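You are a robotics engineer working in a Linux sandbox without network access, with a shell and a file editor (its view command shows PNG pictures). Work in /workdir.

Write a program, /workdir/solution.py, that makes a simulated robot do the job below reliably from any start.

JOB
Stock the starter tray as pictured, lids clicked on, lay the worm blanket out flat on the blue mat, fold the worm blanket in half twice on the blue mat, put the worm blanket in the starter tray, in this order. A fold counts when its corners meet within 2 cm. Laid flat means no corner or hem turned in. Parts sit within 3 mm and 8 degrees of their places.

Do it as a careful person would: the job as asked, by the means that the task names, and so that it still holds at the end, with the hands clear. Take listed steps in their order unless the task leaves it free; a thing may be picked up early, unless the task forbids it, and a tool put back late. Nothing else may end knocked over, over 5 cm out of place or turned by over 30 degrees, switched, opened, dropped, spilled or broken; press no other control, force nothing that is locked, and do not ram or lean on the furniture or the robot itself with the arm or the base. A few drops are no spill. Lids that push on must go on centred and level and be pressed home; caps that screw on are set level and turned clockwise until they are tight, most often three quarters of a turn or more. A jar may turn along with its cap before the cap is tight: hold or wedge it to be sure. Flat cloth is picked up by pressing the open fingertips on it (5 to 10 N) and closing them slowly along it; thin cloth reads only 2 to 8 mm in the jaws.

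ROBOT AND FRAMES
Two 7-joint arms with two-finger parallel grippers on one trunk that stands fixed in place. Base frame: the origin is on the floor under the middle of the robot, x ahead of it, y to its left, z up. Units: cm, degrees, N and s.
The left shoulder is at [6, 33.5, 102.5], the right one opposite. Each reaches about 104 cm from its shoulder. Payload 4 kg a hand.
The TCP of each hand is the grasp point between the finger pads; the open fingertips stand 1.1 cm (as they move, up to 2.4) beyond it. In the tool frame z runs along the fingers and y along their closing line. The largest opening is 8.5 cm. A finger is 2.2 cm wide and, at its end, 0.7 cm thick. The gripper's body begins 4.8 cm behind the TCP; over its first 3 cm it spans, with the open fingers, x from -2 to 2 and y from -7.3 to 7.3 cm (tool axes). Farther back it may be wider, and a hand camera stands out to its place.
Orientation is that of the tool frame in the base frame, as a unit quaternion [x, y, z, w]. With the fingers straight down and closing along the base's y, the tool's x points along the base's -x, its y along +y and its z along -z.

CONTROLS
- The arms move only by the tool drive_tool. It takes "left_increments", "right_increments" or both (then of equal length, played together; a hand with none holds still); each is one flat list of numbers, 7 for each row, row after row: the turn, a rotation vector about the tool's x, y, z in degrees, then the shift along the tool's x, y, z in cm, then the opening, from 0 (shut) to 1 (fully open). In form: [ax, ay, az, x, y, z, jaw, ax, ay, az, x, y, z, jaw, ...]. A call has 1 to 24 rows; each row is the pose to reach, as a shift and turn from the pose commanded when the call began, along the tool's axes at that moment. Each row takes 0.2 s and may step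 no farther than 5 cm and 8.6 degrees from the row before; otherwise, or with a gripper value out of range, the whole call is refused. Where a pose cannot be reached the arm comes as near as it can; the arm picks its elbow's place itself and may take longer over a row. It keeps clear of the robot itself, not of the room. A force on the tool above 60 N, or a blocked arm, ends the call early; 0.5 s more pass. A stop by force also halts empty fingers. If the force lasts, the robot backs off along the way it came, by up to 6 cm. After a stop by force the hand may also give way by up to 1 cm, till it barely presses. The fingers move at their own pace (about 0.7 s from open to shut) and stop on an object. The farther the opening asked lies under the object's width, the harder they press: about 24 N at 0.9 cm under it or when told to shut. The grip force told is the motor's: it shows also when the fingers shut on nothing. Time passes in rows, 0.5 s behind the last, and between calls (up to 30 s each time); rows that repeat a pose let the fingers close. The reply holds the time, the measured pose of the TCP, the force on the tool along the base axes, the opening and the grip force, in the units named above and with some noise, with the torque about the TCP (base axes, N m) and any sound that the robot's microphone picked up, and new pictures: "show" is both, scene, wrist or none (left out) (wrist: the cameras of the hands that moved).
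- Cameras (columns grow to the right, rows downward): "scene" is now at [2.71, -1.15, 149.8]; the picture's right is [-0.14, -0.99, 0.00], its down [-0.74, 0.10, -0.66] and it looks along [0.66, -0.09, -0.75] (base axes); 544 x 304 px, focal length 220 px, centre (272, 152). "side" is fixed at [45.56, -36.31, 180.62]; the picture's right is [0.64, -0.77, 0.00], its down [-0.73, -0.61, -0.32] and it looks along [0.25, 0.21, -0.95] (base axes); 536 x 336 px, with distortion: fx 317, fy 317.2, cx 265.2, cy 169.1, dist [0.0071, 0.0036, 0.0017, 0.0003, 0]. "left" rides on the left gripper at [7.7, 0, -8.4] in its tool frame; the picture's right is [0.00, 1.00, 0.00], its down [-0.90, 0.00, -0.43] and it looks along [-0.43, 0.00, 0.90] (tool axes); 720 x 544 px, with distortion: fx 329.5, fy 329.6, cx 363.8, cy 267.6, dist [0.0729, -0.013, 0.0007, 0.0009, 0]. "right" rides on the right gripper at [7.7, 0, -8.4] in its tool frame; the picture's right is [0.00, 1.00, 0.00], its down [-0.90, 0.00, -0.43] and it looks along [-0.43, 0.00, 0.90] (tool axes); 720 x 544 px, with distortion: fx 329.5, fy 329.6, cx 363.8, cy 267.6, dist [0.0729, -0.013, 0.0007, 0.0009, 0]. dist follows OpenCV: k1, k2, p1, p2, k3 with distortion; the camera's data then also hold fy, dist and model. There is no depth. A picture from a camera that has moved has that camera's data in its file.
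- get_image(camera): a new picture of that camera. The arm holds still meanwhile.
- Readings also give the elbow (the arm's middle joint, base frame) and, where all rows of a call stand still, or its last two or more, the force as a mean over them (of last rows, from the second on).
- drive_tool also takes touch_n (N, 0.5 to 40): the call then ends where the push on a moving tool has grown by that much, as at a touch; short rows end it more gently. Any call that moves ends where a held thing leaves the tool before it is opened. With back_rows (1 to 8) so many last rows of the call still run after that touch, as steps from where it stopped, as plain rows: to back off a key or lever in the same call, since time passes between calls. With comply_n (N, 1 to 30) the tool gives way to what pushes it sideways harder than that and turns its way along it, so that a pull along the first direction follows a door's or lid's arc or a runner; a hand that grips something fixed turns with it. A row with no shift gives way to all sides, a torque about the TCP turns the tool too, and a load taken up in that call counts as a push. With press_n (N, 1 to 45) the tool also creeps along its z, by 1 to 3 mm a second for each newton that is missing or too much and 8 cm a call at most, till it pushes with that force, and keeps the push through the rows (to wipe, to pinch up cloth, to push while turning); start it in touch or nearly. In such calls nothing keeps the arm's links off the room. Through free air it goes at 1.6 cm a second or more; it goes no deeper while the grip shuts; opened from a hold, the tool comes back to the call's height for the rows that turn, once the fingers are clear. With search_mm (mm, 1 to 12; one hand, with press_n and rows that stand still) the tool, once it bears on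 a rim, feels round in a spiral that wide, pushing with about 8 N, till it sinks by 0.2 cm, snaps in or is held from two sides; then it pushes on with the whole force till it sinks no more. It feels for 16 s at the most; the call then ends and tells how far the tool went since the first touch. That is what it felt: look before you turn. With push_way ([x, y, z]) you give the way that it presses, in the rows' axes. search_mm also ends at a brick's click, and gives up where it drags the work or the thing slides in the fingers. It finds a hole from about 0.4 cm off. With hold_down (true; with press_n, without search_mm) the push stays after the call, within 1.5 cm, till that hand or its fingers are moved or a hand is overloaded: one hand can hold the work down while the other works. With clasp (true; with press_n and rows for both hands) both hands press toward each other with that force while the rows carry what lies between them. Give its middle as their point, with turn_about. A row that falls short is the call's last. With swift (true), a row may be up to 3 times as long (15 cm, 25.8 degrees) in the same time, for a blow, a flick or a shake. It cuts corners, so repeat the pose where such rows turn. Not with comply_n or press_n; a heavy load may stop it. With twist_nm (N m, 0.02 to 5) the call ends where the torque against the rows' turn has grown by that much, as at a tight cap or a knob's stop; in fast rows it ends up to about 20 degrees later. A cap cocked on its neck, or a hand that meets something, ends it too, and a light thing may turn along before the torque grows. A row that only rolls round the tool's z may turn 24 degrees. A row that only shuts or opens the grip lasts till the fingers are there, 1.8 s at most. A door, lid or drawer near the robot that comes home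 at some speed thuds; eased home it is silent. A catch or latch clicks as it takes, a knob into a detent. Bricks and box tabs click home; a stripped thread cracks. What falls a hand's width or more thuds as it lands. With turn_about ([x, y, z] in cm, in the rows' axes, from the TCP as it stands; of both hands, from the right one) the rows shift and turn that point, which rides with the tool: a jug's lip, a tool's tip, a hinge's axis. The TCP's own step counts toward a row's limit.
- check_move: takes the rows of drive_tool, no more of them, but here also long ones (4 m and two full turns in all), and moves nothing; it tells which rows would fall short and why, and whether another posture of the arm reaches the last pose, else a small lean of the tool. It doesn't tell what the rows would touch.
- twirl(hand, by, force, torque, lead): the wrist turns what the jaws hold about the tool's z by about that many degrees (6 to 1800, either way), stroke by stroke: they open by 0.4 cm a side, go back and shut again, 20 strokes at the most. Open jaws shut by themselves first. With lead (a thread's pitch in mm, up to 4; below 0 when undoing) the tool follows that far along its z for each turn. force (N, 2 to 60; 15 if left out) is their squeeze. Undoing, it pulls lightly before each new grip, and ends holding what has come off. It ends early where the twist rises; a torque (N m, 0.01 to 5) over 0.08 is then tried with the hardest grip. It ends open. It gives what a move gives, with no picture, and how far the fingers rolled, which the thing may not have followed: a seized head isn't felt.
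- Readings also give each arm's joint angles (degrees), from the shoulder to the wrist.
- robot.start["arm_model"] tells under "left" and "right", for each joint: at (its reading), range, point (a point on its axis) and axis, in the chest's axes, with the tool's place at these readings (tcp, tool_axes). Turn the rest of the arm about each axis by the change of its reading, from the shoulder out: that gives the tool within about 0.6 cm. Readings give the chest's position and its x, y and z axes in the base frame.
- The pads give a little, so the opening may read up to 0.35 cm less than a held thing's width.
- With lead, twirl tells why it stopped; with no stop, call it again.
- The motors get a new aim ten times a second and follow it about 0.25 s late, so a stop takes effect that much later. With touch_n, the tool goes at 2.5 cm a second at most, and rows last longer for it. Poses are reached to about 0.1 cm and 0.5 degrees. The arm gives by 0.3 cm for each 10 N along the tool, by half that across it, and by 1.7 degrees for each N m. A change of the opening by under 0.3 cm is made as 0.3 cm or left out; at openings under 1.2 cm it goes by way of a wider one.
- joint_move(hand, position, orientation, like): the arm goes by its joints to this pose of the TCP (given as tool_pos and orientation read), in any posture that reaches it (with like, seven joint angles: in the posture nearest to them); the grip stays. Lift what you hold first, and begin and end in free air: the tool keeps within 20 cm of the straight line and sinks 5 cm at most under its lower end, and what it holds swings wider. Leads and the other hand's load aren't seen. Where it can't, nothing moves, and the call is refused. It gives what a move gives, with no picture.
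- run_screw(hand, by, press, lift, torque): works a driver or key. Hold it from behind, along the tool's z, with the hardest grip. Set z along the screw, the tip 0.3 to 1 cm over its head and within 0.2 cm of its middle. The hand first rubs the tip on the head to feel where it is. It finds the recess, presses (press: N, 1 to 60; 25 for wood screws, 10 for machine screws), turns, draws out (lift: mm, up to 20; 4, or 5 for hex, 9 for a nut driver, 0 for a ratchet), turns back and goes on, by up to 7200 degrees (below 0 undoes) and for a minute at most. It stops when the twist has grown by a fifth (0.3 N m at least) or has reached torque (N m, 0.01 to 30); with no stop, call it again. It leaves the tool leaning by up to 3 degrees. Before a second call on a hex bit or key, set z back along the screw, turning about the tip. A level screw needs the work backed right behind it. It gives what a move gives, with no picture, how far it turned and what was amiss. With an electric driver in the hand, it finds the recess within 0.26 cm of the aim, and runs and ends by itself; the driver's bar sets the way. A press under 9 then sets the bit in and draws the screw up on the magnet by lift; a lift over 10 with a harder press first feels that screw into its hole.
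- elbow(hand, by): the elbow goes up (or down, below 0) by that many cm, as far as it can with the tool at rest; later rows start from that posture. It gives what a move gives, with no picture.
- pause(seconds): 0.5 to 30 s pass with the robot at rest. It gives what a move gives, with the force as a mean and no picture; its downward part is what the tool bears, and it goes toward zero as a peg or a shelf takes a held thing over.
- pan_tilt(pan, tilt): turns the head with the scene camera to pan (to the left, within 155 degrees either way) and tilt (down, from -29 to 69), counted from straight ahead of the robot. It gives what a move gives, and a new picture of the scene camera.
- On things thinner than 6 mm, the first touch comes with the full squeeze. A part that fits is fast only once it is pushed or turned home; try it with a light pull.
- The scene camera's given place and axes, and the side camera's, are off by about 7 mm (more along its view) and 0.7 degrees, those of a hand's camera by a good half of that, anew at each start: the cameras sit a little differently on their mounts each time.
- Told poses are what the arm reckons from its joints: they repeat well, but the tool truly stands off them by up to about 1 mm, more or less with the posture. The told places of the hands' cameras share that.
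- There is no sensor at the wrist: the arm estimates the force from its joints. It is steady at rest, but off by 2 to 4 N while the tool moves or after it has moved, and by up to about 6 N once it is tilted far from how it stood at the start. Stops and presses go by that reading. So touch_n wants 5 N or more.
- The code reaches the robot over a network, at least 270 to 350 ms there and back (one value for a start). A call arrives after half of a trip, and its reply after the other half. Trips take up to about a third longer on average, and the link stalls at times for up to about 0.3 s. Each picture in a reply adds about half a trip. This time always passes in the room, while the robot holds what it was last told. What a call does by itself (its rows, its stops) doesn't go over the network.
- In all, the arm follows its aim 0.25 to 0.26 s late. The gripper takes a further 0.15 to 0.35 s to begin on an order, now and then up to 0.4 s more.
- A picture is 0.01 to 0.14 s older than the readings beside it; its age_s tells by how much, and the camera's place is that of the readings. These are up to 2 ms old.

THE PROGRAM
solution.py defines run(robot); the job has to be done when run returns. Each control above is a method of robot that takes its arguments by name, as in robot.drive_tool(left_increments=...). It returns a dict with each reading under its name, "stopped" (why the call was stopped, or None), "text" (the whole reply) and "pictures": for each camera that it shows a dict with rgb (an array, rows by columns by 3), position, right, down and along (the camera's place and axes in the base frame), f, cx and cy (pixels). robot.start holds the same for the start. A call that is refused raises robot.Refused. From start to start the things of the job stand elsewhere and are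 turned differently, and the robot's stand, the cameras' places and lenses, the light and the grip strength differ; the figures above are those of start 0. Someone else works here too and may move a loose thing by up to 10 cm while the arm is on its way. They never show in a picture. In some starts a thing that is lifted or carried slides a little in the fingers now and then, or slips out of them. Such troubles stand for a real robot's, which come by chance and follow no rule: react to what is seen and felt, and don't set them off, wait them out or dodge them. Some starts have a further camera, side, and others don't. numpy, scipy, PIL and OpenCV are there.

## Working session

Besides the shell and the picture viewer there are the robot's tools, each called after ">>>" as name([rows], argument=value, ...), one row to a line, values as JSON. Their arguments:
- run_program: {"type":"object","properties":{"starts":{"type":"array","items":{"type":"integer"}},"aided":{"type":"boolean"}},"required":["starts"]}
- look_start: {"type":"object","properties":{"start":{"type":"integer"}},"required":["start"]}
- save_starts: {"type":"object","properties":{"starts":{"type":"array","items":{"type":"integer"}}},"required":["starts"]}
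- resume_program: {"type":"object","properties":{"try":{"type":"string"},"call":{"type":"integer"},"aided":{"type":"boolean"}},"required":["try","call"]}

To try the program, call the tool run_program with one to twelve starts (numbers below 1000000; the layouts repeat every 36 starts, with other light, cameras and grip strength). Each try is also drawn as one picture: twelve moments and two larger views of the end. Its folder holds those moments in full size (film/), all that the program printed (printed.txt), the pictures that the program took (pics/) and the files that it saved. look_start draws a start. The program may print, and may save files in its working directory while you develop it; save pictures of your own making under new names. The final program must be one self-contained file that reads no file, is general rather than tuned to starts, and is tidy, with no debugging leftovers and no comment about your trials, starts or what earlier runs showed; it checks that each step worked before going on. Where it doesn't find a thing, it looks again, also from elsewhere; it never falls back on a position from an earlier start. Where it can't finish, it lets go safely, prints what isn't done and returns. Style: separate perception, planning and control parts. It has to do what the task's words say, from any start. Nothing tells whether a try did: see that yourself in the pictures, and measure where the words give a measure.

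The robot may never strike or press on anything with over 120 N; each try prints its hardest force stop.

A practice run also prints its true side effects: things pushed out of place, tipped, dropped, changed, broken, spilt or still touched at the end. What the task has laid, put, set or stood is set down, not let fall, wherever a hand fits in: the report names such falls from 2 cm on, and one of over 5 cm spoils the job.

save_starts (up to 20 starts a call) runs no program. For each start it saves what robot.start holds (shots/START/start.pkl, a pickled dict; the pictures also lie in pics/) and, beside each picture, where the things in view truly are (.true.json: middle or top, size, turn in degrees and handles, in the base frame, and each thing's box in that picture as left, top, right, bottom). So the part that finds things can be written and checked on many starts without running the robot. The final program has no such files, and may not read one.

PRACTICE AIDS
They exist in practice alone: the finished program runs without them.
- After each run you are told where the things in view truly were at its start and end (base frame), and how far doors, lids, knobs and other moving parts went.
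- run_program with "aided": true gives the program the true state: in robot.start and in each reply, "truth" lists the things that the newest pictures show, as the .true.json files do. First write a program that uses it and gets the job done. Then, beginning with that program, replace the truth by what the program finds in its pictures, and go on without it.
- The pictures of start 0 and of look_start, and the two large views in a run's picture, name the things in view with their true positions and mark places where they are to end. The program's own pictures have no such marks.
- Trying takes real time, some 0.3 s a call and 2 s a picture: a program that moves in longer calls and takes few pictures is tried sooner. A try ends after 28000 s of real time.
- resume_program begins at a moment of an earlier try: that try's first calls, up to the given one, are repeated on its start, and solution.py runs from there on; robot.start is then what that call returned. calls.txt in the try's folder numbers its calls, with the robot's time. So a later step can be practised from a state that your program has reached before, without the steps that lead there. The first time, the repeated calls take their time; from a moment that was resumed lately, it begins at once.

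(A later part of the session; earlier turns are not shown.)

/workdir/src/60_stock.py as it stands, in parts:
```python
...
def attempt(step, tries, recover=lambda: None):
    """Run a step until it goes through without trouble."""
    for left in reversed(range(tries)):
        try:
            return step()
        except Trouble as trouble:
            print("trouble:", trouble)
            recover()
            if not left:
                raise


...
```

View /workdir/v/a.png

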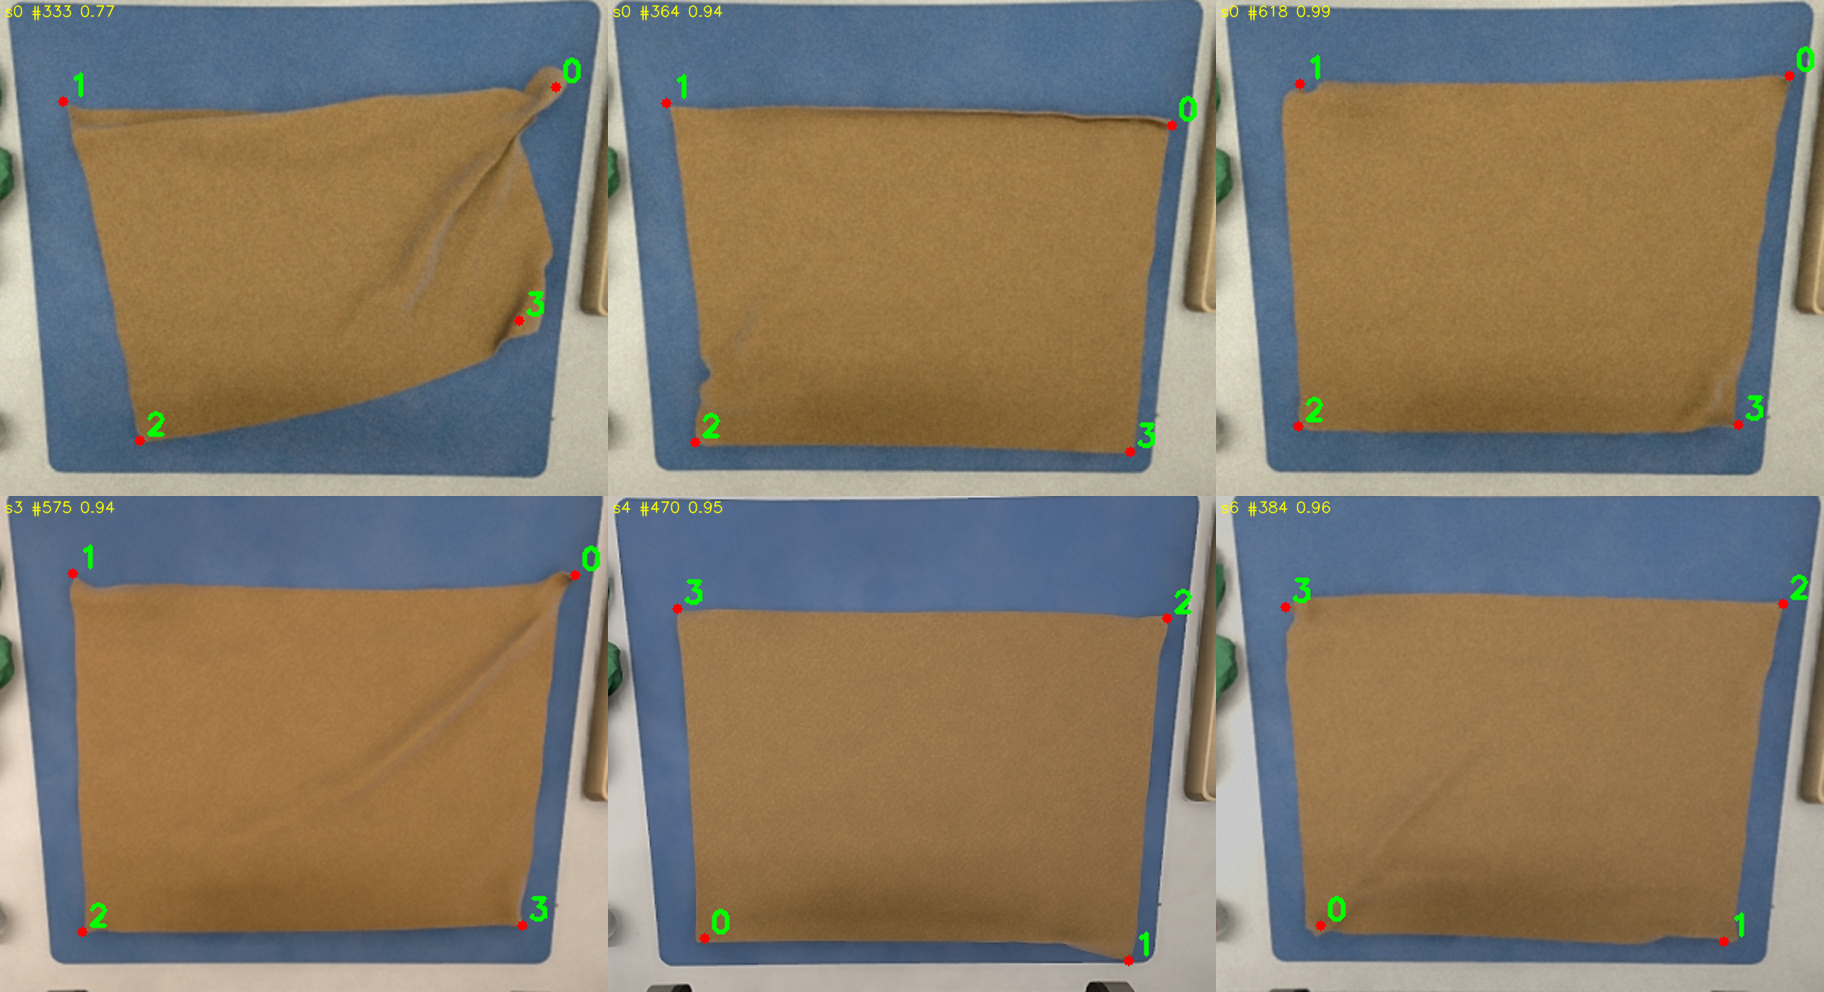

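```bash
cd /workdir && ls runs | tr '\n' ' ' | cut -c1-1500; echo; cat exp/f6.py | head -70; grep -h -v PIC runs/022_start0/log.txt | cut -c1-260 | head -40
```

```text
003_start0 004_start0 005_start0 005_start1 005_start2 005_start3 006_start0 006_start1 006_start2 006_start3 006_start4 006_start5 007_start0 007_start1 007_start2 007_start3 007_start5 007_start6 007_start8 007_start9 008_start0 008_start1 008_start2 008_start3 008_start5 008_start6 008_start8 008_start9 009_start0 009_start1 009_start10 009_start11 009_start2 009_start3 009_start4 009_start5 009_start6 009_start7 009_start8 009_start9 011_start12 011_start13 012_start12 013_start13 014_start0 014_start1 014_start10 014_start11 014_start2 014_start3 014_start4 014_start5 014_start6 014_start7 014_start8 014_start9 015_start0 016_start0 017_start0 018_start0 019_start0 020_start0 021_start0 022_start0 023_start0 024_start0 024_start1 024_start10 024_start11 024_start2 024_start3 024_start4 024_start5 024_start6 024_start7 024_start8 024_start9 

class W(Z):
    def edge_at(s,h,p,out,reach=2.5):
        v=s.arms.look(h,True); ts=np.arange(-reach,reach,0.02)
        pl=p+ts[:,None,None]*out+np.arange(-1,1.01,.1)[None,:,None]*square(out)
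        e=np.median(ts[np.argmin(blanket_chart(v,s.mat,pl,s.mat.z+0.3),axis=0)]); log('NOTE edge',h,e); return p+e*out
    def second(s,edges,push=2.0,toe=0.7,force=6,pitch=28):
        arms,z=s.arms,s.mat.z; along=unit(edges['left']-edges['right']); out={h:SIDE[h]*along for h in HANDS}
        def pose(h,deep,up,op=3.8): return tp(h,xyz(edges[h]-deep*out[h],z+up),heading(-out[h]),pitch,op)
        P={h:[pose(h,1.3,14,5),pose(h,1.3,4,5)] for h in HANDS}; log('CAN',arms.can_move(P)); arms.move(P)
        for h in HANDS: edges[h]=s.edge_at(h,edges[h],out[h])
        arms.move({'left':[pose('left',1.3,0.7,5)]},step=1.2); arms.press_down(['left'],5,4)
        down=arms.axes('left').T@-UP
        arms.move({'left':[(arms.tcp('left')-xyz(push*along,0),None,None)]},step=0.35,press_n=4,push_way=down.tolist()); note(arms,'pushed'); s.pics(['left'])
        arms.move({'left':[(arms.tcp('left')+1.5*UP,None,None),pose('left',-0.5,3.5)]},step=1.2,hold=2); s.pics(['left'])
        arms.move({'left':[pose('left',toe,0.6)],'right':[pose('right',1.3,0.9)]},step=1.2); arms.press_down(HANDS,force,4)
        down=unit(sum(arms.axes(h).T@-UP for h in HANDS))
        arms.move({h:[(arms.tcp(h)+xyz(0.15*out[h],0),None,0)] for h in HANDS},least_rows=8,hold=1,press_n=force,push_way=down.tolist())
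        arms.rise(HANDS,0.9,hold=3); note(arms,'pinched'); log('toes',edges,{h:(arms.toe(h),round(arms.yaw(h)),arms.width(h)) for h in HANDS}); s.pics()
    def lay(s,end,back,drop,z,height=0.9,run=7,clear=2.5):
        arms=s.arms; held,_=s.held_bar(); A={h:(arms.axes(h)) for h in HANDS}
        bar=lambda d,up:Bar(xyz(end+d*back,z+up),held.angle,held.span+0.2)
        def paths(bars): return {h:[(b.toe(h)-A[h]@TOE,A[h],None) for b in bars] for h in HANDS}
        top=replace(held,middle=xyz(held.middle,s.mat.z+drop+clear),span=held.span+0.2)
        lifting=[top,bar(drop+run+2,drop+clear)]; laying=[bar(drop+run+2,drop+0.9),bar(drop+run-1,drop-0.5),bar(drop-3,drop-2.5),bar(2.5,2.2),bar(0,height)]
        log('CAN',arms.can_move(paths(lifting+laying)))
        arms.move(paths(lifting[:1]),step=2.0,hold=3); note(arms,'lifted'); s.pics()
        arms.move(paths(lifting[1:]),step=2.0,hold=4); note(arms,'hanging')
        arms.move(paths(laying[:3]),step=1.5); note(arms,'swept')
        arms.move(paths(laying[3:]),step=1.5); note(arms,'laid'); s.pics()
        arms.move({h:[(arms.tcp(h)-xyz(1.2*back,0),None,3.6)] for h in HANDS},least_rows=5,hold=1); note(arms,'opened')
        arms.rise(HANDS,10,step=2.5); note(arms,'released')
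def main(robot):
    a,st,f=restore(robot); f.__class__=W; a.rise(HANDS,10); a.rest('right'); a.look('right')
    C=f.first(0.4); P={k:c.place for k,c in C.items()}
    f.second({'left':(P[1,1]+P[-1,1])/2+[0.3,0],'right':(P[1,-1]+P[-1,-1])/2+[0.3,0]})
    f.lay(np.array([72.5,f.held_bar()[0].middle[1]]),np.array([-1.0,0]),11.4,f.mat.z)
    f.pack(f.see('fold2'))
1 t528/2 main:1578<run  l[56.68 25.38 95.07] F[-1  2  1] w3.99 g0 r[57.68 -7.39 94.74] F[2 1 0] w4.03 g0    | B [[54.3, 27.7, 74.7], [55.4, -8.3, 74.3], [80.7, -9.8, 74.7], [79.5, 27.4, 74.7]] open 0.92 top 76.0
2 t530/4 rest:870<main<run  r[ 51.91 -22.01 103.92] F[1 1 2] w8.53 g0   
4 t532/8 rest:870<see<first  r[ 52.04 -22.   103.92] F[0 0 1] w8.53 g0   
5 t534/10 survey:1208<see<first  l[ 63.    11.01 109.03] F[0 1 0] w8.48 g0   
TRUE start [[54.3, 27.7, 74.7], [55.4, -8.3, 74.3], [80.7, -9.8, 74.7], [79.5, 27.4, 74.7]] open 0.92 top 76.0 dist [36.0, 25.3, 37.2, 25.2, 45.9, 43.1]
FEAT start cover 0.98 {(-1, 1): [54.4, 27.2], (-1, -1): [54.8, -8.7], (1, -1): [80.5, -9.8], (1, 1): [79.5, 27.1]} flaw [4.9, 1.5, 1.3, 2.3]
7 t536/13 first:1506<main<run  l[ 72.    13.99 102.07] F[-2  3  2] w3.99 g0   
8 CHECK can_move:905<nip<first every row is in reach
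CAN True
9 t540/17 nip:1464<first<main  l[78.    9.05 79.67] F[-1  2  1] w3.99 g0 r[56.04  9.67 79.76] F[ 2  1 -1] w4.03 g0   
10 t542/19 nip:1471<first<main  l[77.98  9.16 77.37] F[-1  2  1] w3.99 g0 r[56.14  9.61 77.33] F[1 0 1] w4.03 g0   
11 t543/24 nip:1471<first<main {'press_n': 6} l[78.    9.17 76.83] F[-1  2  3] w3.99 g0 r[56.16  9.59 76.83] F[1 0 4] w4.03 g0   
12 t552/66 nip:1473<first<main {'press_n': 6} l[78.17  9.16 76.91] F[-2  3  7] w0.63 g3 r[56.19  9.52 76.95] F[ 1 -1  6] w0.61 g4    | B [[53.8, 26.7, 74.7], [54.8, -7.4, 74.6], [81.3, -8.2, 74.6], [80.1, 26.3, 74.3]] open 0.89 top 75.7
13 t554/75 nip:1474<first<main  l[78.17  9.15 77.57] F[0 1 1] w0.21 g24 r[55.93  9.58 77.49] F[1 1 0] w0.23 g24    | B [[53.8, 26.6, 74.7], [54.8, -7.4, 74.6], [81.3, -8.2, 74.6], [80.1, 26.3, 74.3]] open 0.89 top 76.4
TRUE pinched [[53.8, 26.6, 74.7], [54.8, -7.4, 74.6], [81.3, -8.2, 74.6], [80.1, 26.3, 74.3]] open 0.89 top 76.4 dist [34.0, 26.5, 34.5, 26.3, 44.4, 42.1]
toes {'left': array([78.  ,  9.11]), 'right': array([55.92,  9.62])} {'left': (array([78.33,  9.16, 74.93]), -1, 0.21), 'right': (array([55.82,  9.59, 74.85]), -1, 0.23)}
16 CHECK can_move:905<drape<first every row is in reach
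CAN True
17 t560/109 drape:1483<first<main  l[79.3  18.8  95.71] F[-1  1  2] w0.21 g24 r[56.74 18.85 95.66] F[ 1  0 -1] w0.23 g24    | B [[53.8, 19.3, 76.9], [55.2, 18.8, 76.6], [81.4, 17.0, 75.7], [80.8, 18.4, 75.9]] open 0.08 top 94.4
TRUE hanging [[53.8, 19.3, 76.9], [55.2, 18.8, 76.6], [81.4, 17.0, 75.7], [80.8, 18.4, 75.9]] open 0.08 top 94.4 dist [1.5, 26.3, 1.5, 27.0, 27.7, 25.6]
toes {'left': (array([79.09, 18.81, 93.08]), -1, 0.21), 'right': (array([56.52, 18.85, 93.03]), 0, 0.23)}
20 t566/143 drape:1484<first<main  l[79.33 -2.52 77.89] F[-2  2  1] w0.21 g23 r[56.61 -2.46 77.87] F[3 2 0] w0.23 g24    | B [[54.5, 14.5, 75.2], [54.8, 13.6, 74.8], [82.4, 14.3, 74.3], [81.9, 14.8, 74.6]] open 0.46 top 76.6
TRUE laid [[54.5, 14.5, 75.2], [54.8, 13.6, 74.8], [82.4, 14.3, 74.3], [81.9, 14.8, 74.6]] open 0.46 top 76.6 dist [1.0, 27.6, 0.8, 27.4, 27.9, 27.1]
21 t569/151 drape:1485<first<main  l[79.33 -3.74 77.94] F[0 2 1] w3.59 g0 r[56.59 -3.73 77.85] F[0 3 0] w3.59 g0    | B [[54.6, 14.5, 75.1], [54.9, 13.5, 74.8], [82.4, 14.3, 74.3], [81.8, 14.8, 74.6]] open 0.5 top 75.8
TRUE opened [[54.6, 14.5, 75.1], [54.9, 13.5, 74.8], [82.4, 14.3, 74.3], [81.8, 14.8, 74.6]] open 0.5 top 75.8 dist [1.1, 27.5, 0.8, 27.2, 27.8, 26.9]
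22 t570/153 drape:1486<first<main  l[79.27 -3.74 87.92] F[-2  3  1] w3.59 g0 r[56.57 -3.76 87.87] F[ 1  2 -1] w3.59 g0   
TRUE released [[54.6, 14.5, 75.1], [54.9, 13.5, 74.8], [82.4, 14.3, 74.3], [81.8, 14.8, 74.6]] open 0.5 top 75.8 dist [1.1, 27.5, 0.8, 27.2, 27.8, 26.9]
25 t574/161 rest:870<see<first  r[ 52.01 -22.1  103.91] F[1 0 1] w8.53 g0   
26 t576/164 survey:1208<see<first  l[ 62.89  10.91 108.99] F[1 1 1] w8.53 g0   
TRUE fold1 [[54.6, 14.5, 75.1], [54.9, 13.5, 74.8], [82.4, 14.3, 74.3], [81.8, 14.8, 74.6]] open 0.5 top 75.8 dist [1.1, 27.5, 0.8, 27.2, 27.8, 26.9]
FEAT fold1 cover 0.53 {(1, 1): [81.6, 14.5], (-1, 1): [54.5, 14.2], (-1, -1): [55.3, -4.0], (1, -1): [82.4, -4.0]} flaw [2.4, 0.5, 1.8, 0.8]
28 CHECK can_move:905<second<main every row is in reach
CAN True
29 t582/172 second:1554<main<run  l[68.36 13.17 80.59] F[1 1 1] w4.96 g0 r[69.03 -2.66 80.59] F[1 0 0] w4.96 g0   
NOTE edge left 0.6800000000000028
NOTE edge right -0.09999999999999787
32 t584/178 second:1556<main<run  l[68.43 13.73 77.25] F[1 2 1] w4.96 g0   
33 t586/182 second:1556<main<run {'press_n': 5} l[68.46 13.72 76.85] F[1 2 2] w4.96 g0   
34 t588/190 second:1558<main<run {'press_n': 4} l[68.54 11.81 76.75] F[1 4 3] w4.96 g0    | B [[55.1, 14.7, 75.2], [54.9, 13.5, 74.9], [82.4, 14.3, 74.3], [81.3, 14.6, 74.5]] open 0.49 top 75.8
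TRUE pushed [[55.1, 14.7, 75.2], [54.9, 13.5, 74.9], [82.4, 14.3, 74.3], [81.3, 14.6, 74.5]] open 0.49 top 75.8 dist [1.3, 27.5, 1.2, 26.2, 27.3, 26.4]
```

```bash
cd /workdir && for s in 1 8 9 11; do echo == $s; grep -B3 'left the tool\|left_h' runs/024_start$s/log.txt | grep -v '^TRUE\|^--' | grep 'STOP' | cut -c1-250 | tail -6; done; grep -h 'tauten' runs/024_start*/log.txt | grep touch_n | grep -o 'F\[[^]]*\]' | head -60 | tr '\n' ' '
```

```text
== 1
336 t782/2373 close_on:1414<take<open_up  l[70.24 12.32 77.07] F[ 1  1 -1] w0.07 g0 STOP stopped in row 4 (left hand): the held thing left the tool   | B [[56.7, 28.2, 74.3], [72.8, 3.4, 74.3], [57.9, -16.6, 76.2], [73.6, 12.3, 75.8]] open 0.43 top 7
== 8
212 t416/1050 bring_low:1463<take_diagonal<open_up  l[64.13 17.39 89.18] F[0 0 0] w0.0 g23 r[63.51 -3.31 90.77] F[ 0  0 -2] w0.23 g28 STOP stopped in row 13 (left hand): the held thing left the tool   | B [[64.8, -2.7, 77.8], [66.7, 15.9, 75.7], [58.
228 t448/1133 close_on:1412<take<take_diagonal {'press_n': 6} l[64.67 15.14 76.9 ] F[-2  2  4] w2.39 g1 STOP stopped in row 3 (left hand): the held thing left the tool   | B [[63.7, -3.2, 74.3], [65.4, 15.8, 77.4], [58.5, 9.1, 74.3], [63.5, -0.9, 74.
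610 t1412/5012 close_on:1414<take<lay_flat  l[60.2  23.23 77.12] F[0 1 0] w0.23 g28 r[72.71 -5.62 77.24] F[-1  1 -1] w0.0 g23 STOP stopped in row 4 (right hand): the held thing left the tool   | B [[82.0, -9.1, 74.7], [84.3, 26.2, 74.5], [59.5, 23.7,
627 t1443/5105 close_on:1414<take<lay_flat  l[60.88 22.66 77.12] F[-1  0 -1] w0.32 g23 r[73.1  -5.99 77.26] F[-1 -2 -1] w0.0 g22 STOP stopped in row 4 (right hand): the held thing left the tool   | B [[82.0, -9.1, 74.7], [84.3, 26.3, 74.4], [59.5, 23
== 9
204 t395/974 tauten:1445<open_up<lay_flat  l[65.81 18.81 98.89] F[ 1 -2  1] w0.0 g30 r[65.58 -5.45 98.89] F[-3  0  0] w0.16 g38 STOP stopped in row 12 (left hand): the held thing left the tool   | B [[73.8, 0.5, 74.3], [63.2, 27.4, 74.3], [63.2, 13.1
223 t435/1103 show_tail:1504<take_tail<take_diagonal  l[ 62.52   5.51 107.23] F[ 1 -1  0] w0.0 g30 STOP stopped in row 10 (left hand): the held thing left the tool   | B [[73.9, 1.4, 74.3], [55.2, 7.9, 74.3], [63.2, 14.7, 74.9], [60.6, -1.6, 76.6]] o
310 t653/1936 tauten:1445<open_up<lay_flat  l[65.94  4.13 84.26] F[ 1 -2  1] w0.0 g31 r[ 62.8  -13.9  100.81] F[-2 -1  1] w0.2 g38 STOP stopped in row 3 (left hand): the held thing left the tool   | B [[54.7, -3.7, 75.6], [64.0, -12.5, 98.8], [66.9, 
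428 t950/3389 close_on:1414<take<take_tail  r[58.63 12.72 77.2 ] F[-1  1 -1] w0.0 g30 STOP stopped in row 4 (right hand): the held thing left the tool   | B [[61.9, 23.8, 79.9], [55.6, 12.1, 75.6], [61.2, 15.1, 74.4], [62.0, 25.5, 102.1]] open 0.27 t
== 11
227 t487/1253 tauten:1445<open_up<lay_flat  l[65.35 18.26 99.01] F[ 0 -2  1] w0.0 g19 r[65.54 -5.   98.85] F[ 2  1 -2] w0.16 g23 STOP stopped in row 12 (left hand): the held thing left the tool   | B [[64.7, 0.4, 76.3], [67.1, 23.9, 74.3], [62.4, 11.
303 t684/1978 close_on:1412<take<lay_flat {'press_n': 6} l[82.79 26.59 76.86] F[-2 -1  3] w3.28 g0 r[81.82 -8.18 76.79] F[-4 -1 -1] w3.12 g0 STOP stopped in row 2 (right hand): the held thing left the tool  
501 t1242/4557 tauten:1445<spread<lay_flat  l[76.91 25.58 82.69] F[ 0 -3  0] w0.0 g19 r[78.04 -7.93 82.69] F[-2 -2 -1] w0.2 g22 STOP stopped in row 3 (left hand): the held thing left the tool   | B [[58.5, 26.7, 76.0], [57.0, -7.2, 74.7], [78.6, -8.3
536 t1320/4759 close_on:1414<take<lay_flat  l[78.87 27.37 77.36] F[ 0 -2  2] w0.0 g18 r[80.96 -6.63 77.06] F[-1  0  0] w0.28 g18 STOP stopped in row 4 (left hand): the held thing left the tool   | B [[58.5, 26.8, 76.0], [56.4, -7.3, 74.3], [82.6, -7.
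555 t1363/4896 tauten:1447<spread<lay_flat {'touch_n': 6} l[69.74 26.1  94.85] F[ 0 -2  1] w0.0 g2 r[69.82 -9.02 94.9 ] F[-1 -1 -1] w0.32 g20 STOP stopped in row 5 (left hand): the held thing left the tool   | B [[61.9, 24.0, 76.3], [57.5, -10.0, 74.
592 t1446/5195 tauten:1445<spread<lay_flat  l[74.78 26.64 84.  ] F[-1  0  0] w0.0 g19 r[76.62 -6.96 83.79] F[-1 -2 -1] w0.24 g23 STOP stopped in row 4 (left hand): the held thing left the tool   | B [[56.9, 27.0, 76.3], [56.8, -6.7, 74.3], [77.9, -7.
F[2 1 1] F[0 1 0] F[ 0 -2  0] F[ 0  4 -2] F[0 0 1] F[ 1  2 -1] F[ 0 -4  1] F[2 4 0] F[0 1 1] F[ 2  3 -1] F[ 0 -3  0] F[ 2  7 -2] F[-1 -1  0] F[ 2  4 -2] F[-1 -1 -1] F[1 4 0] F[-1  0  0] F[1 3 0] F[0 2 0] F[ 1  3 -1] F[0 1 1] F[ 1  2 -1] F[-2 -1  0] F[0 3 0] F[-1  1 -1] F[1 2 1] F[-2 -2  0] F[2 3 1] F[ 0 -2  2] F[0 6 0] F[-1 -4  2] F[1 7 0] F[0 2 0] F[1 2 0] F[ 0  1 -1] F[-3  2  0] F[ 0 -2 -1] F[-2  2  0] F[ 1 -2 -1] F[-2  4  1] F[ 0  0 -1] F[-2  2  0] F[ 0 -2 -2] F[-2  5  1] F[ 1  0 -3] F[-2  2  1] F[ 1 -3 -2] F[-3  5  0] F[ 1  0 -2] F[-1  2  1] F[ 1  1 -2] F[-4  3  0] F[ 1  0 -2] F[-2  3  1] F[ 2  0 -2] F[-1  2  0] F[-1  2  0] F[-1  0  1] F[0 0 0] F[-2  1  1] 
```

```bash
cd /workdir && grep -h -v PIC runs/022_start0/log.txt | cut -c1-250 | sed -n 41,64p; echo; for s in 0 1 2 3 4 5 6 7 8 9 10 11; do echo "== $s"; awk '/^@ aim/{a=$0} /^@ held/{print "   ok  " a " => " $0} /^trouble/{print "   BAD " $0 " after " a}' runs/024_start$s/log.txt | grep -A0 -B1 'BAD.*\(left the tool\|slipped\|catch\)' | grep -v '^--' | sed 's/the held thing left the tool//; s/@ aim//; s/trouble: //' | cut -c1-230 | head -8; done
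```

```text
36 t591/200 second:1559<main<run  l[68.21 15.52 80.13] F[1 2 1] w3.8 g0    | B [[54.9, 14.7, 74.9], [54.9, 13.5, 74.8], [82.4, 14.3, 74.3], [81.3, 14.6, 74.4]] open 0.49 top 75.8
38 t593/204 second:1560<main<run  l[68.4  14.46 77.33] F[0 2 3] w3.76 g0 r[69.11 -2.78 77.63] F[1 0 1] w3.76 g0   
39 t595/208 second:1560<main<run {'press_n': 6} l[68.4  14.43 76.92] F[0 2 2] w3.76 g0 r[69.14 -2.78 76.88] F[1 0 2] w3.8 g0   
40 t604/247 second:1562<main<run {'press_n': 6} l[68.41 14.53 76.83] F[0 2 6] w0.53 g3 r[69.25 -2.82 77.01] F[2 1 6] w0.71 g5    | B [[55.9, 14.5, 75.0], [56.1, 14.1, 74.8], [81.1, 14.7, 74.3], [80.3, 14.8, 74.5]] open 0.45 top 76.6
41 t606/257 second:1563<main<run  l[68.41 14.55 77.46] F[1 2 1] w0.27 g24 r[69.21 -2.87 77.57] F[3 1 2] w0.23 g24    | B [[56.1, 14.4, 75.0], [56.2, 14.0, 74.9], [80.9, 14.8, 74.3], [80.2, 14.8, 74.5]] open 0.45 top 76.8
TRUE pinched [[56.1, 14.4, 75.0], [56.2, 14.0, 74.9], [80.9, 14.8, 74.3], [80.2, 14.8, 74.5]] open 0.45 top 76.8 dist [0.4, 24.7, 0.7, 24.1, 24.8, 24.0]
toes {'left': array([68.33, 15.05]), 'right': array([69.15, -3.92])} {'left': (array([68.42, 14.39, 74.82]), -88, 0.27), 'right': (array([69.21, -2.71, 74.93]), 92, 0.23)}
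44 CHECK can_move:905<lay<main every row is in reach
CAN True
45 t610/290 lay:1571<main<run  l[68.33 14.66 90.74] F[1 2 1] w0.27 g24 r[69.17 -2.98 90.64] F[ 2  0 -1] w0.21 g23    | B [[66.7, 15.0, 76.3], [66.9, 14.5, 76.1], [67.7, 14.8, 75.9], [68.7, 14.0, 76.5]] open 0.09 top 89.7
TRUE lifted [[66.7, 15.0, 76.3], [66.9, 14.5, 76.1], [67.7, 14.8, 75.9], [68.7, 14.0, 76.5]] open 0.09 top 89.7 dist [0.6, 0.9, 1.4, 2.2, 1.1, 1.9]
48 t615/331 lay:1572<main<run  l[51.74 14.64 90.85] F[1 2 1] w0.27 g24 r[52.5  -2.91 90.89] F[ 2  1 -1] w0.21 g24    | B [[50.8, 14.9, 76.4], [50.9, 14.5, 76.2], [51.8, 14.8, 76.0], [52.7, 14.0, 76.7]] open 0.09 top 89.8
TRUE hanging [[50.8, 14.9, 76.4], [50.9, 14.5, 76.2], [51.8, 14.8, 76.0], [52.7, 14.0, 76.7]] open 0.09 top 89.8 dist [0.5, 1.0, 1.4, 2.1, 1.1, 1.9]
49 t618/351 lay:1573<main<run  l[63.62 14.61 85.75] F[1 1 0] w0.27 g24 r[64.45 -3.   85.78] F[-1  2  0] w0.21 g23    | B [[55.7, 14.5, 74.7], [55.7, 14.2, 74.6], [56.4, 14.4, 74.3], [58.2, 14.1, 74.4]] open 0.16 top 84.7
TRUE swept [[55.7, 14.5, 74.7], [55.7, 14.2, 74.6], [56.4, 14.4, 74.3], [58.2, 14.1, 74.4]] open 0.16 top 84.7 dist [0.3, 0.8, 1.8, 2.5, 0.8, 2.5]
50 t621/369 lay:1574<main<run  l[72.11 14.72 77.92] F[0 1 2] w0.27 g24 r[72.85 -2.95 77.85] F[0 1 1] w0.21 g24    | B [[60.1, 14.4, 75.6], [60.0, 14.1, 75.5], [60.1, 14.1, 74.4], [61.3, 14.1, 74.3]] open 0.24 top 76.9
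TRUE laid [[60.1, 14.4, 75.6], [60.0, 14.1, 75.5], [60.1, 14.1, 74.4], [61.3, 14.1, 74.3]] open 0.24 top 76.9 dist [0.3, 1.1, 1.2, 1.8, 1.2, 1.8]
53 t624/384 lay:1575<main<run  l[73.31 14.73 77.93] F[1 2 1] w3.63 g0 r[74.14 -2.97 77.85] F[1 1 0] w3.59 g0    | B [[60.4, 14.4, 75.6], [60.3, 14.2, 75.5], [60.4, 14.2, 74.4], [61.6, 14.2, 74.3]] open 0.26 top 76.1
TRUE opened [[60.4, 14.4, 75.6], [60.3, 14.2, 75.5], [60.4, 14.2, 74.4], [61.6, 14.2, 74.3]] open 0.26 top 76.1 dist [0.2, 1.1, 1.2, 1.8, 1.2, 1.8]
54 t626/387 lay:1576<main<run  l[73.31 14.73 87.94] F[0 2 0] w3.63 g0 r[74.19 -3.01 87.78] F[ 0  1 -2] w3.59 g0   
TRUE released [[60.4, 14.4, 75.6], [60.3, 14.2, 75.5], [60.4, 14.2, 74.4], [61.6, 14.2, 74.3]] open 0.26 top 75.9 dist [0.2, 1.1, 1.2, 1.8, 1.2, 1.8]
55 t629/391 rest:870<see<main  r[ 52.01 -22.07 103.97] F[1 1 0] w8.53 g0   
56 t632/394 survey:1208<see<main  l[ 62.93  10.94 108.94] F[0 3 1] w8.53 g0   
TRUE fold2 [[60.4, 14.4, 75.6], [60.3, 14.2, 75.5], [60.4, 14.2, 74.4], [61.6, 14.2, 74.3]] open 0.26 top 75.9 dist [0.2, 1.1, 1.2, 1.8, 1.2, 1.8]

== 0
== 1
   ok   l tip [60.9  6.5] in -83 d2.8 yaw -83 op3.8 => @ held l[60.9  3.7 74.5] w0.23 r[ 62.3 -17.  102.3] w0.26
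   BAD stopped in row 4 (left hand):  after  l tip [73.2 12.3] in -176 d3.2 yaw 4 op3.8
   ok   l tip [57.5 22.5] in -32 d0.4 yaw -32 op5.4 | r tip [ 66.5 -12. ] in 69 d1.9 yaw -111 op4.4 => @ held l[58.6 21.8 74.8] w0.4 r[ 67.2 -10.3  74.7] w0.26
   BAD the fingers did not catch the blanket after  l tip [83.2 27.5] in -136 d1.9 yaw 44 op4.4 | r tip [80.  -9.5] in 128 d1.9 yaw -52 op4.4
   ok   l tip [57.6 27. ] in -35 d0.4 yaw -35 op5.4 | r tip [55.7 -8.1] in 39 d0.4 yaw 39 op5.4 => @ held l[58.4 26.  74.8] w0.26 r[57.  -7.2 74.7] w0.33
   BAD the fingers did not catch the blanket after  l tip [83.5 27.6] in -133 d1.9 yaw 47 op4.4 | r tip [79.6 -9.3] in 119 d1.9 yaw -61 op4.4
   ok   l tip [59.2 26.7] in -50 d0.4 yaw -50 op5.4 | r tip [57.4 -7.8] in 40 d0.4 yaw 40 op5.4 => @ held l[59.7 25.3 74.7] w0.69 r[58.2 -6.9 74.8] w0.43
   BAD the fingers did not catch the blanket after  l tip [81.1 29. ] in -129 d1.9 yaw 51 op4.4 | r tip [80.2 -7.2] in 133 d1.9 yaw -47 op4.4
== 2
   ok   l tip [73.2 13.6] in -169 d1.9 yaw 11 op4.4 => @ held l[71.6 13.4 74.6] w0.16 r[ 56.7 -14.4  75.7] w0.24
   BAD stopped in row 4 (left hand):  after  l tip [59.3 24.8] in -37 d2.8 yaw -37 op3.8
   ok   l tip [74.2 13.7] in -168 d1.9 yaw 12 op4.4 => @ held l[72.6 13.4 74.6] w0.2 r[ 56.7 -14.2  75.7] w0.28
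   BAD the fingers did not catch the blanket after  l tip [61.9 23.7] in -28 d2.8 yaw -28 op3.8 | r tip [75. -6.] in 28 d2.8 yaw 28 op3.8
   ok   l tip [65.9  2.9] in -124 d2.8 yaw -124 op3.8 => @ held l[64.   0.1 74.6] w0.16 r[ 62.1 -16.8 102.4] w0.4
   BAD stopped in row 10 (left hand):  after  l tip [65.9  2.9] in -124 d2.8 yaw -124 op3.8
   ok   r tip [61.   7.9] in 85 d2.8 yaw 85 op3.8 => @ held l[ 62.3  28.3 102.4] w0.28 r[61.1 10.7 74.9] w0.36
   BAD the blanket slipped out of the fingers after  r tip [61.   7.9] in 85 d2.8 yaw 85 op3.8
== 3
   ok   l tip [72.4 16. ] in -161 d1.9 yaw 19 op4.4 => @ held l[71.2 15.6 74.5] w0.24 r[ 56.4 -13.7  75.6] w0.24
   BAD stopped in row 3 (left hand):  after  l tip [82.5 28. ] in -130 d1.9 yaw 50 op4.4 | r tip [82.6 -9.3] in 128 d1.9 yaw -52 op4.4
   ok   r tip [60.8  2.6] in 102 d2.8 yaw 102 op3.8 => @ held l[62. 28. 88.] w0.32 r[60.3  5.  74.4] w0.09
   BAD stopped in row 7 (right hand):  after  r tip [60.8  2.6] in 102 d2.8 yaw 102 op3.8
   BAD stopped in row 1 (right hand):  after  r tip [60.8  2.6] in 102 d2.8 yaw 102 op3.8
== 4
   ok   r tip [62.6  2.9] in 84 d2.8 yaw 84 op3.8 => @ held l[61.8 27.9 88.2] w0.28 r[62.4  5.3 74.5] w0.15
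   BAD stopped in row 5 (right hand):  after  r tip [62.6  2.9] in 84 d2.8 yaw 84 op3.8
   ok   l tip [70.1 15.8] in -164 d1.9 yaw 16 op4.4 => @ held l[68.6 15.  74.9] w0.24 r[ 56.6 -14.4  75.6] w0.2
   BAD stopped in row 6 (right hand):  after  l tip [70.1 15.8] in -164 d1.9 yaw 16 op4.4
== 5
== 6
   ok   l tip [70.  23.3] in -87 d2.8 yaw -87 op3.8 => @ held l[69.9 21.  74.8] w0.25 r[ 51.5 -22.1 101.4] w8.53
   BAD the fingers did not catch the blanket after  r tip [65.1  3.5] in 71 d2.8 yaw 71 op3.8
== 7
   ok   r tip [59.8  1.9] in 98 d2.8 yaw 98 op3.8 => @ held l[62.  28.1 88.2] w0.16 r[59.4  4.6 74.9] w0.2
   BAD stopped in row 4 (left hand):  after  l tip [62.2  9. ] in -114 d2.8 yaw -114 op3.8
== 8
   ok   l tip [66.  11.6] in -124 d3.2 yaw 56 op3.8 => @ held l[66.2  9.2 74.9] w0.13 r[ 62.1 -16.9  88. ] w0.23
   BAD stopped in row 13 (left hand):  after  l tip [66.  11.6] in -124 d3.2 yaw 56 op3.8
   BAD stopped in row 3 (left hand):  after  l tip [66.  17.7] in -114 d2.8 yaw -114 op3.8
   BAD the blanket does not lie as it should after  l edge [68.8 14.7] in -91 d1.3 yaw -91 op5.0 | r edge [68.4 -3.7] in 89 d1.3 yaw 89 op3.8
   BAD the fingers did not catch the blanket after  l tip [80.8 -4.1] in 131 d3.2 yaw -49 op3.8
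   ok   l tip [63.2  5.6] in -100 d2.8 yaw -100 op3.8 => @ held l[63.5  3.8 74.6] w0.13 r[ 62.2 -17.  102.1] w0.21
   BAD the blanket slipped out of the fingers after  l tip [63.2  5.6] in -100 d2.8 yaw -100 op3.8
   ok   l tip [76.8 12.8] in -165 d1.9 yaw 15 op4.4 => @ held l[75.1 12.5 74.8] w0.21 r[ 56.7 -14.5  75.7] w0.23
== 9
   ok   l tip [60.6 10.5] in -91 d2.8 yaw -91 op3.8 => @ held l[60.4  7.8 74.7] w0.16 r[ 61.9 -16.9 102.2] w0.16
   BAD stopped in row 12 (left hand):  after  l tip [60.6 10.5] in -91 d2.8 yaw -91 op3.8
   ok   l tip [63.6 27.3] in -92 d2.8 yaw -92 op3.8 => @ held l[63.1 24.5 74.7] w0.16 r[ 51.6 -22.  101.4] w8.52
   BAD stopped in row 10 (left hand):  after  l tip [63.6 27.3] in -92 d2.8 yaw -92 op3.8
   BAD the blanket slipped out of the fingers after  l tip [63.6 27.3] in -92 d2.8 yaw -92 op3.8
   ok   l tip [64.9  3.6] in -67 d2.8 yaw -67 op3.8 => @ held l[65.8  1.4 74.5] w0.12 r[ 62.1 -16.7 102.2] w0.2
   BAD stopped in row 3 (left hand):  after  l tip [64.9  3.6] in -67 d2.8 yaw -67 op3.8
   ok   l tip [76.4 -1.5] in 168 d3.2 yaw -12 op3.8 => @ held l[73.5 -0.8 74.7] w0.16 r[ 51.5 -22.  101.4] w8.52
== 10
   ok   l tip [65.1  4.4] in 29 d2.8 yaw 29 op3.8 => @ held l[66.8  5.4 75. ] w0.16 r[ 51.6 -22.  101.4] w8.52
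   BAD stopped in row 16 (left hand):  after  l tip [65.1  4.4] in 29 d2.8 yaw 29 op3.8
   BAD the blanket slipped out of the fingers after  l tip [65.1  4.4] in 29 d2.8 yaw 29 op3.8
   ok   r tip [59.7  1.4] in 89 d2.8 yaw 89 op3.8 => @ held l[ 62.   28.1 102.4] w0.24 r[59.6  4.1 74.9] w0.2
   BAD the fingers did not catch the blanket after  l tip [74.6 12.6] in -171 d3.2 yaw 9 op3.8
   ok   r tip [63.2  1.9] in 100 d2.8 yaw 100 op3.8 => @ held l[ 61.8  28.1 102.6] w0.24 r[62.6  4.8 74.8] w0.24
   BAD stopped in row 4 (left hand):  after  l tip [74.8 12.9] in -168 d3.2 yaw 12 op3.8
   ok   r tip [60.1  8.2] in 57 d2.8 yaw 57 op3.8 => @ held l[ 61.8  27.9 102.2] w0.24 r[61.2  9.9 74.8] w0.88
== 11
   ok   r tip [63.7  4.3] in 84 d2.8 yaw 84 op3.8 => @ held l[62.1 28.1 88.3] w0.16 r[64.1  6.2 74.5] w0.16
   BAD stopped in row 4 (left hand):  after  l tip [60.6  9.9] in -96 d2.8 yaw -96 op3.8
   BAD the fingers did not catch the blanket after  l tip [60.6  9.4] in -102 d2.8 yaw -102 op3.8
   ok   l tip [61.2  9.6] in -102 d2.8 yaw -102 op3.8 => @ held l[60.5  6.8 74.8] w0.16 r[ 62.  -16.9 102.2] w0.16
   BAD stopped in row 12 (left hand):  after  l tip [61.2  9.6] in -102 d2.8 yaw -102 op3.8
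   ok   l tip [82.8 27.9] in -132 d1.9 yaw 48 op4.4 | r tip [ 82.3 -10. ] in 130 d3.2 yaw -50 op3.8 => @ held l[81.1 26.2 74.9] w0.24 r[80.4 -7.6 74.9] w0.48
   BAD stopped in row 2 (right hand):  after  l tip [83.8 28. ] in -127 d1.9 yaw 53 op4.4 | r tip [ 83.6 -10.3] in 127 d1.9 yaw -53 op4.4
   ok   l tip [81.8 27.3] in -134 d1.9 yaw 46 op4.4 | r tip [82.8 -9.1] in 131 d1.9 yaw -49 op4.4 => @ held l[80.  25.4 74.5] w0.56 r[82.  -7.6 74.4] w0.36
```

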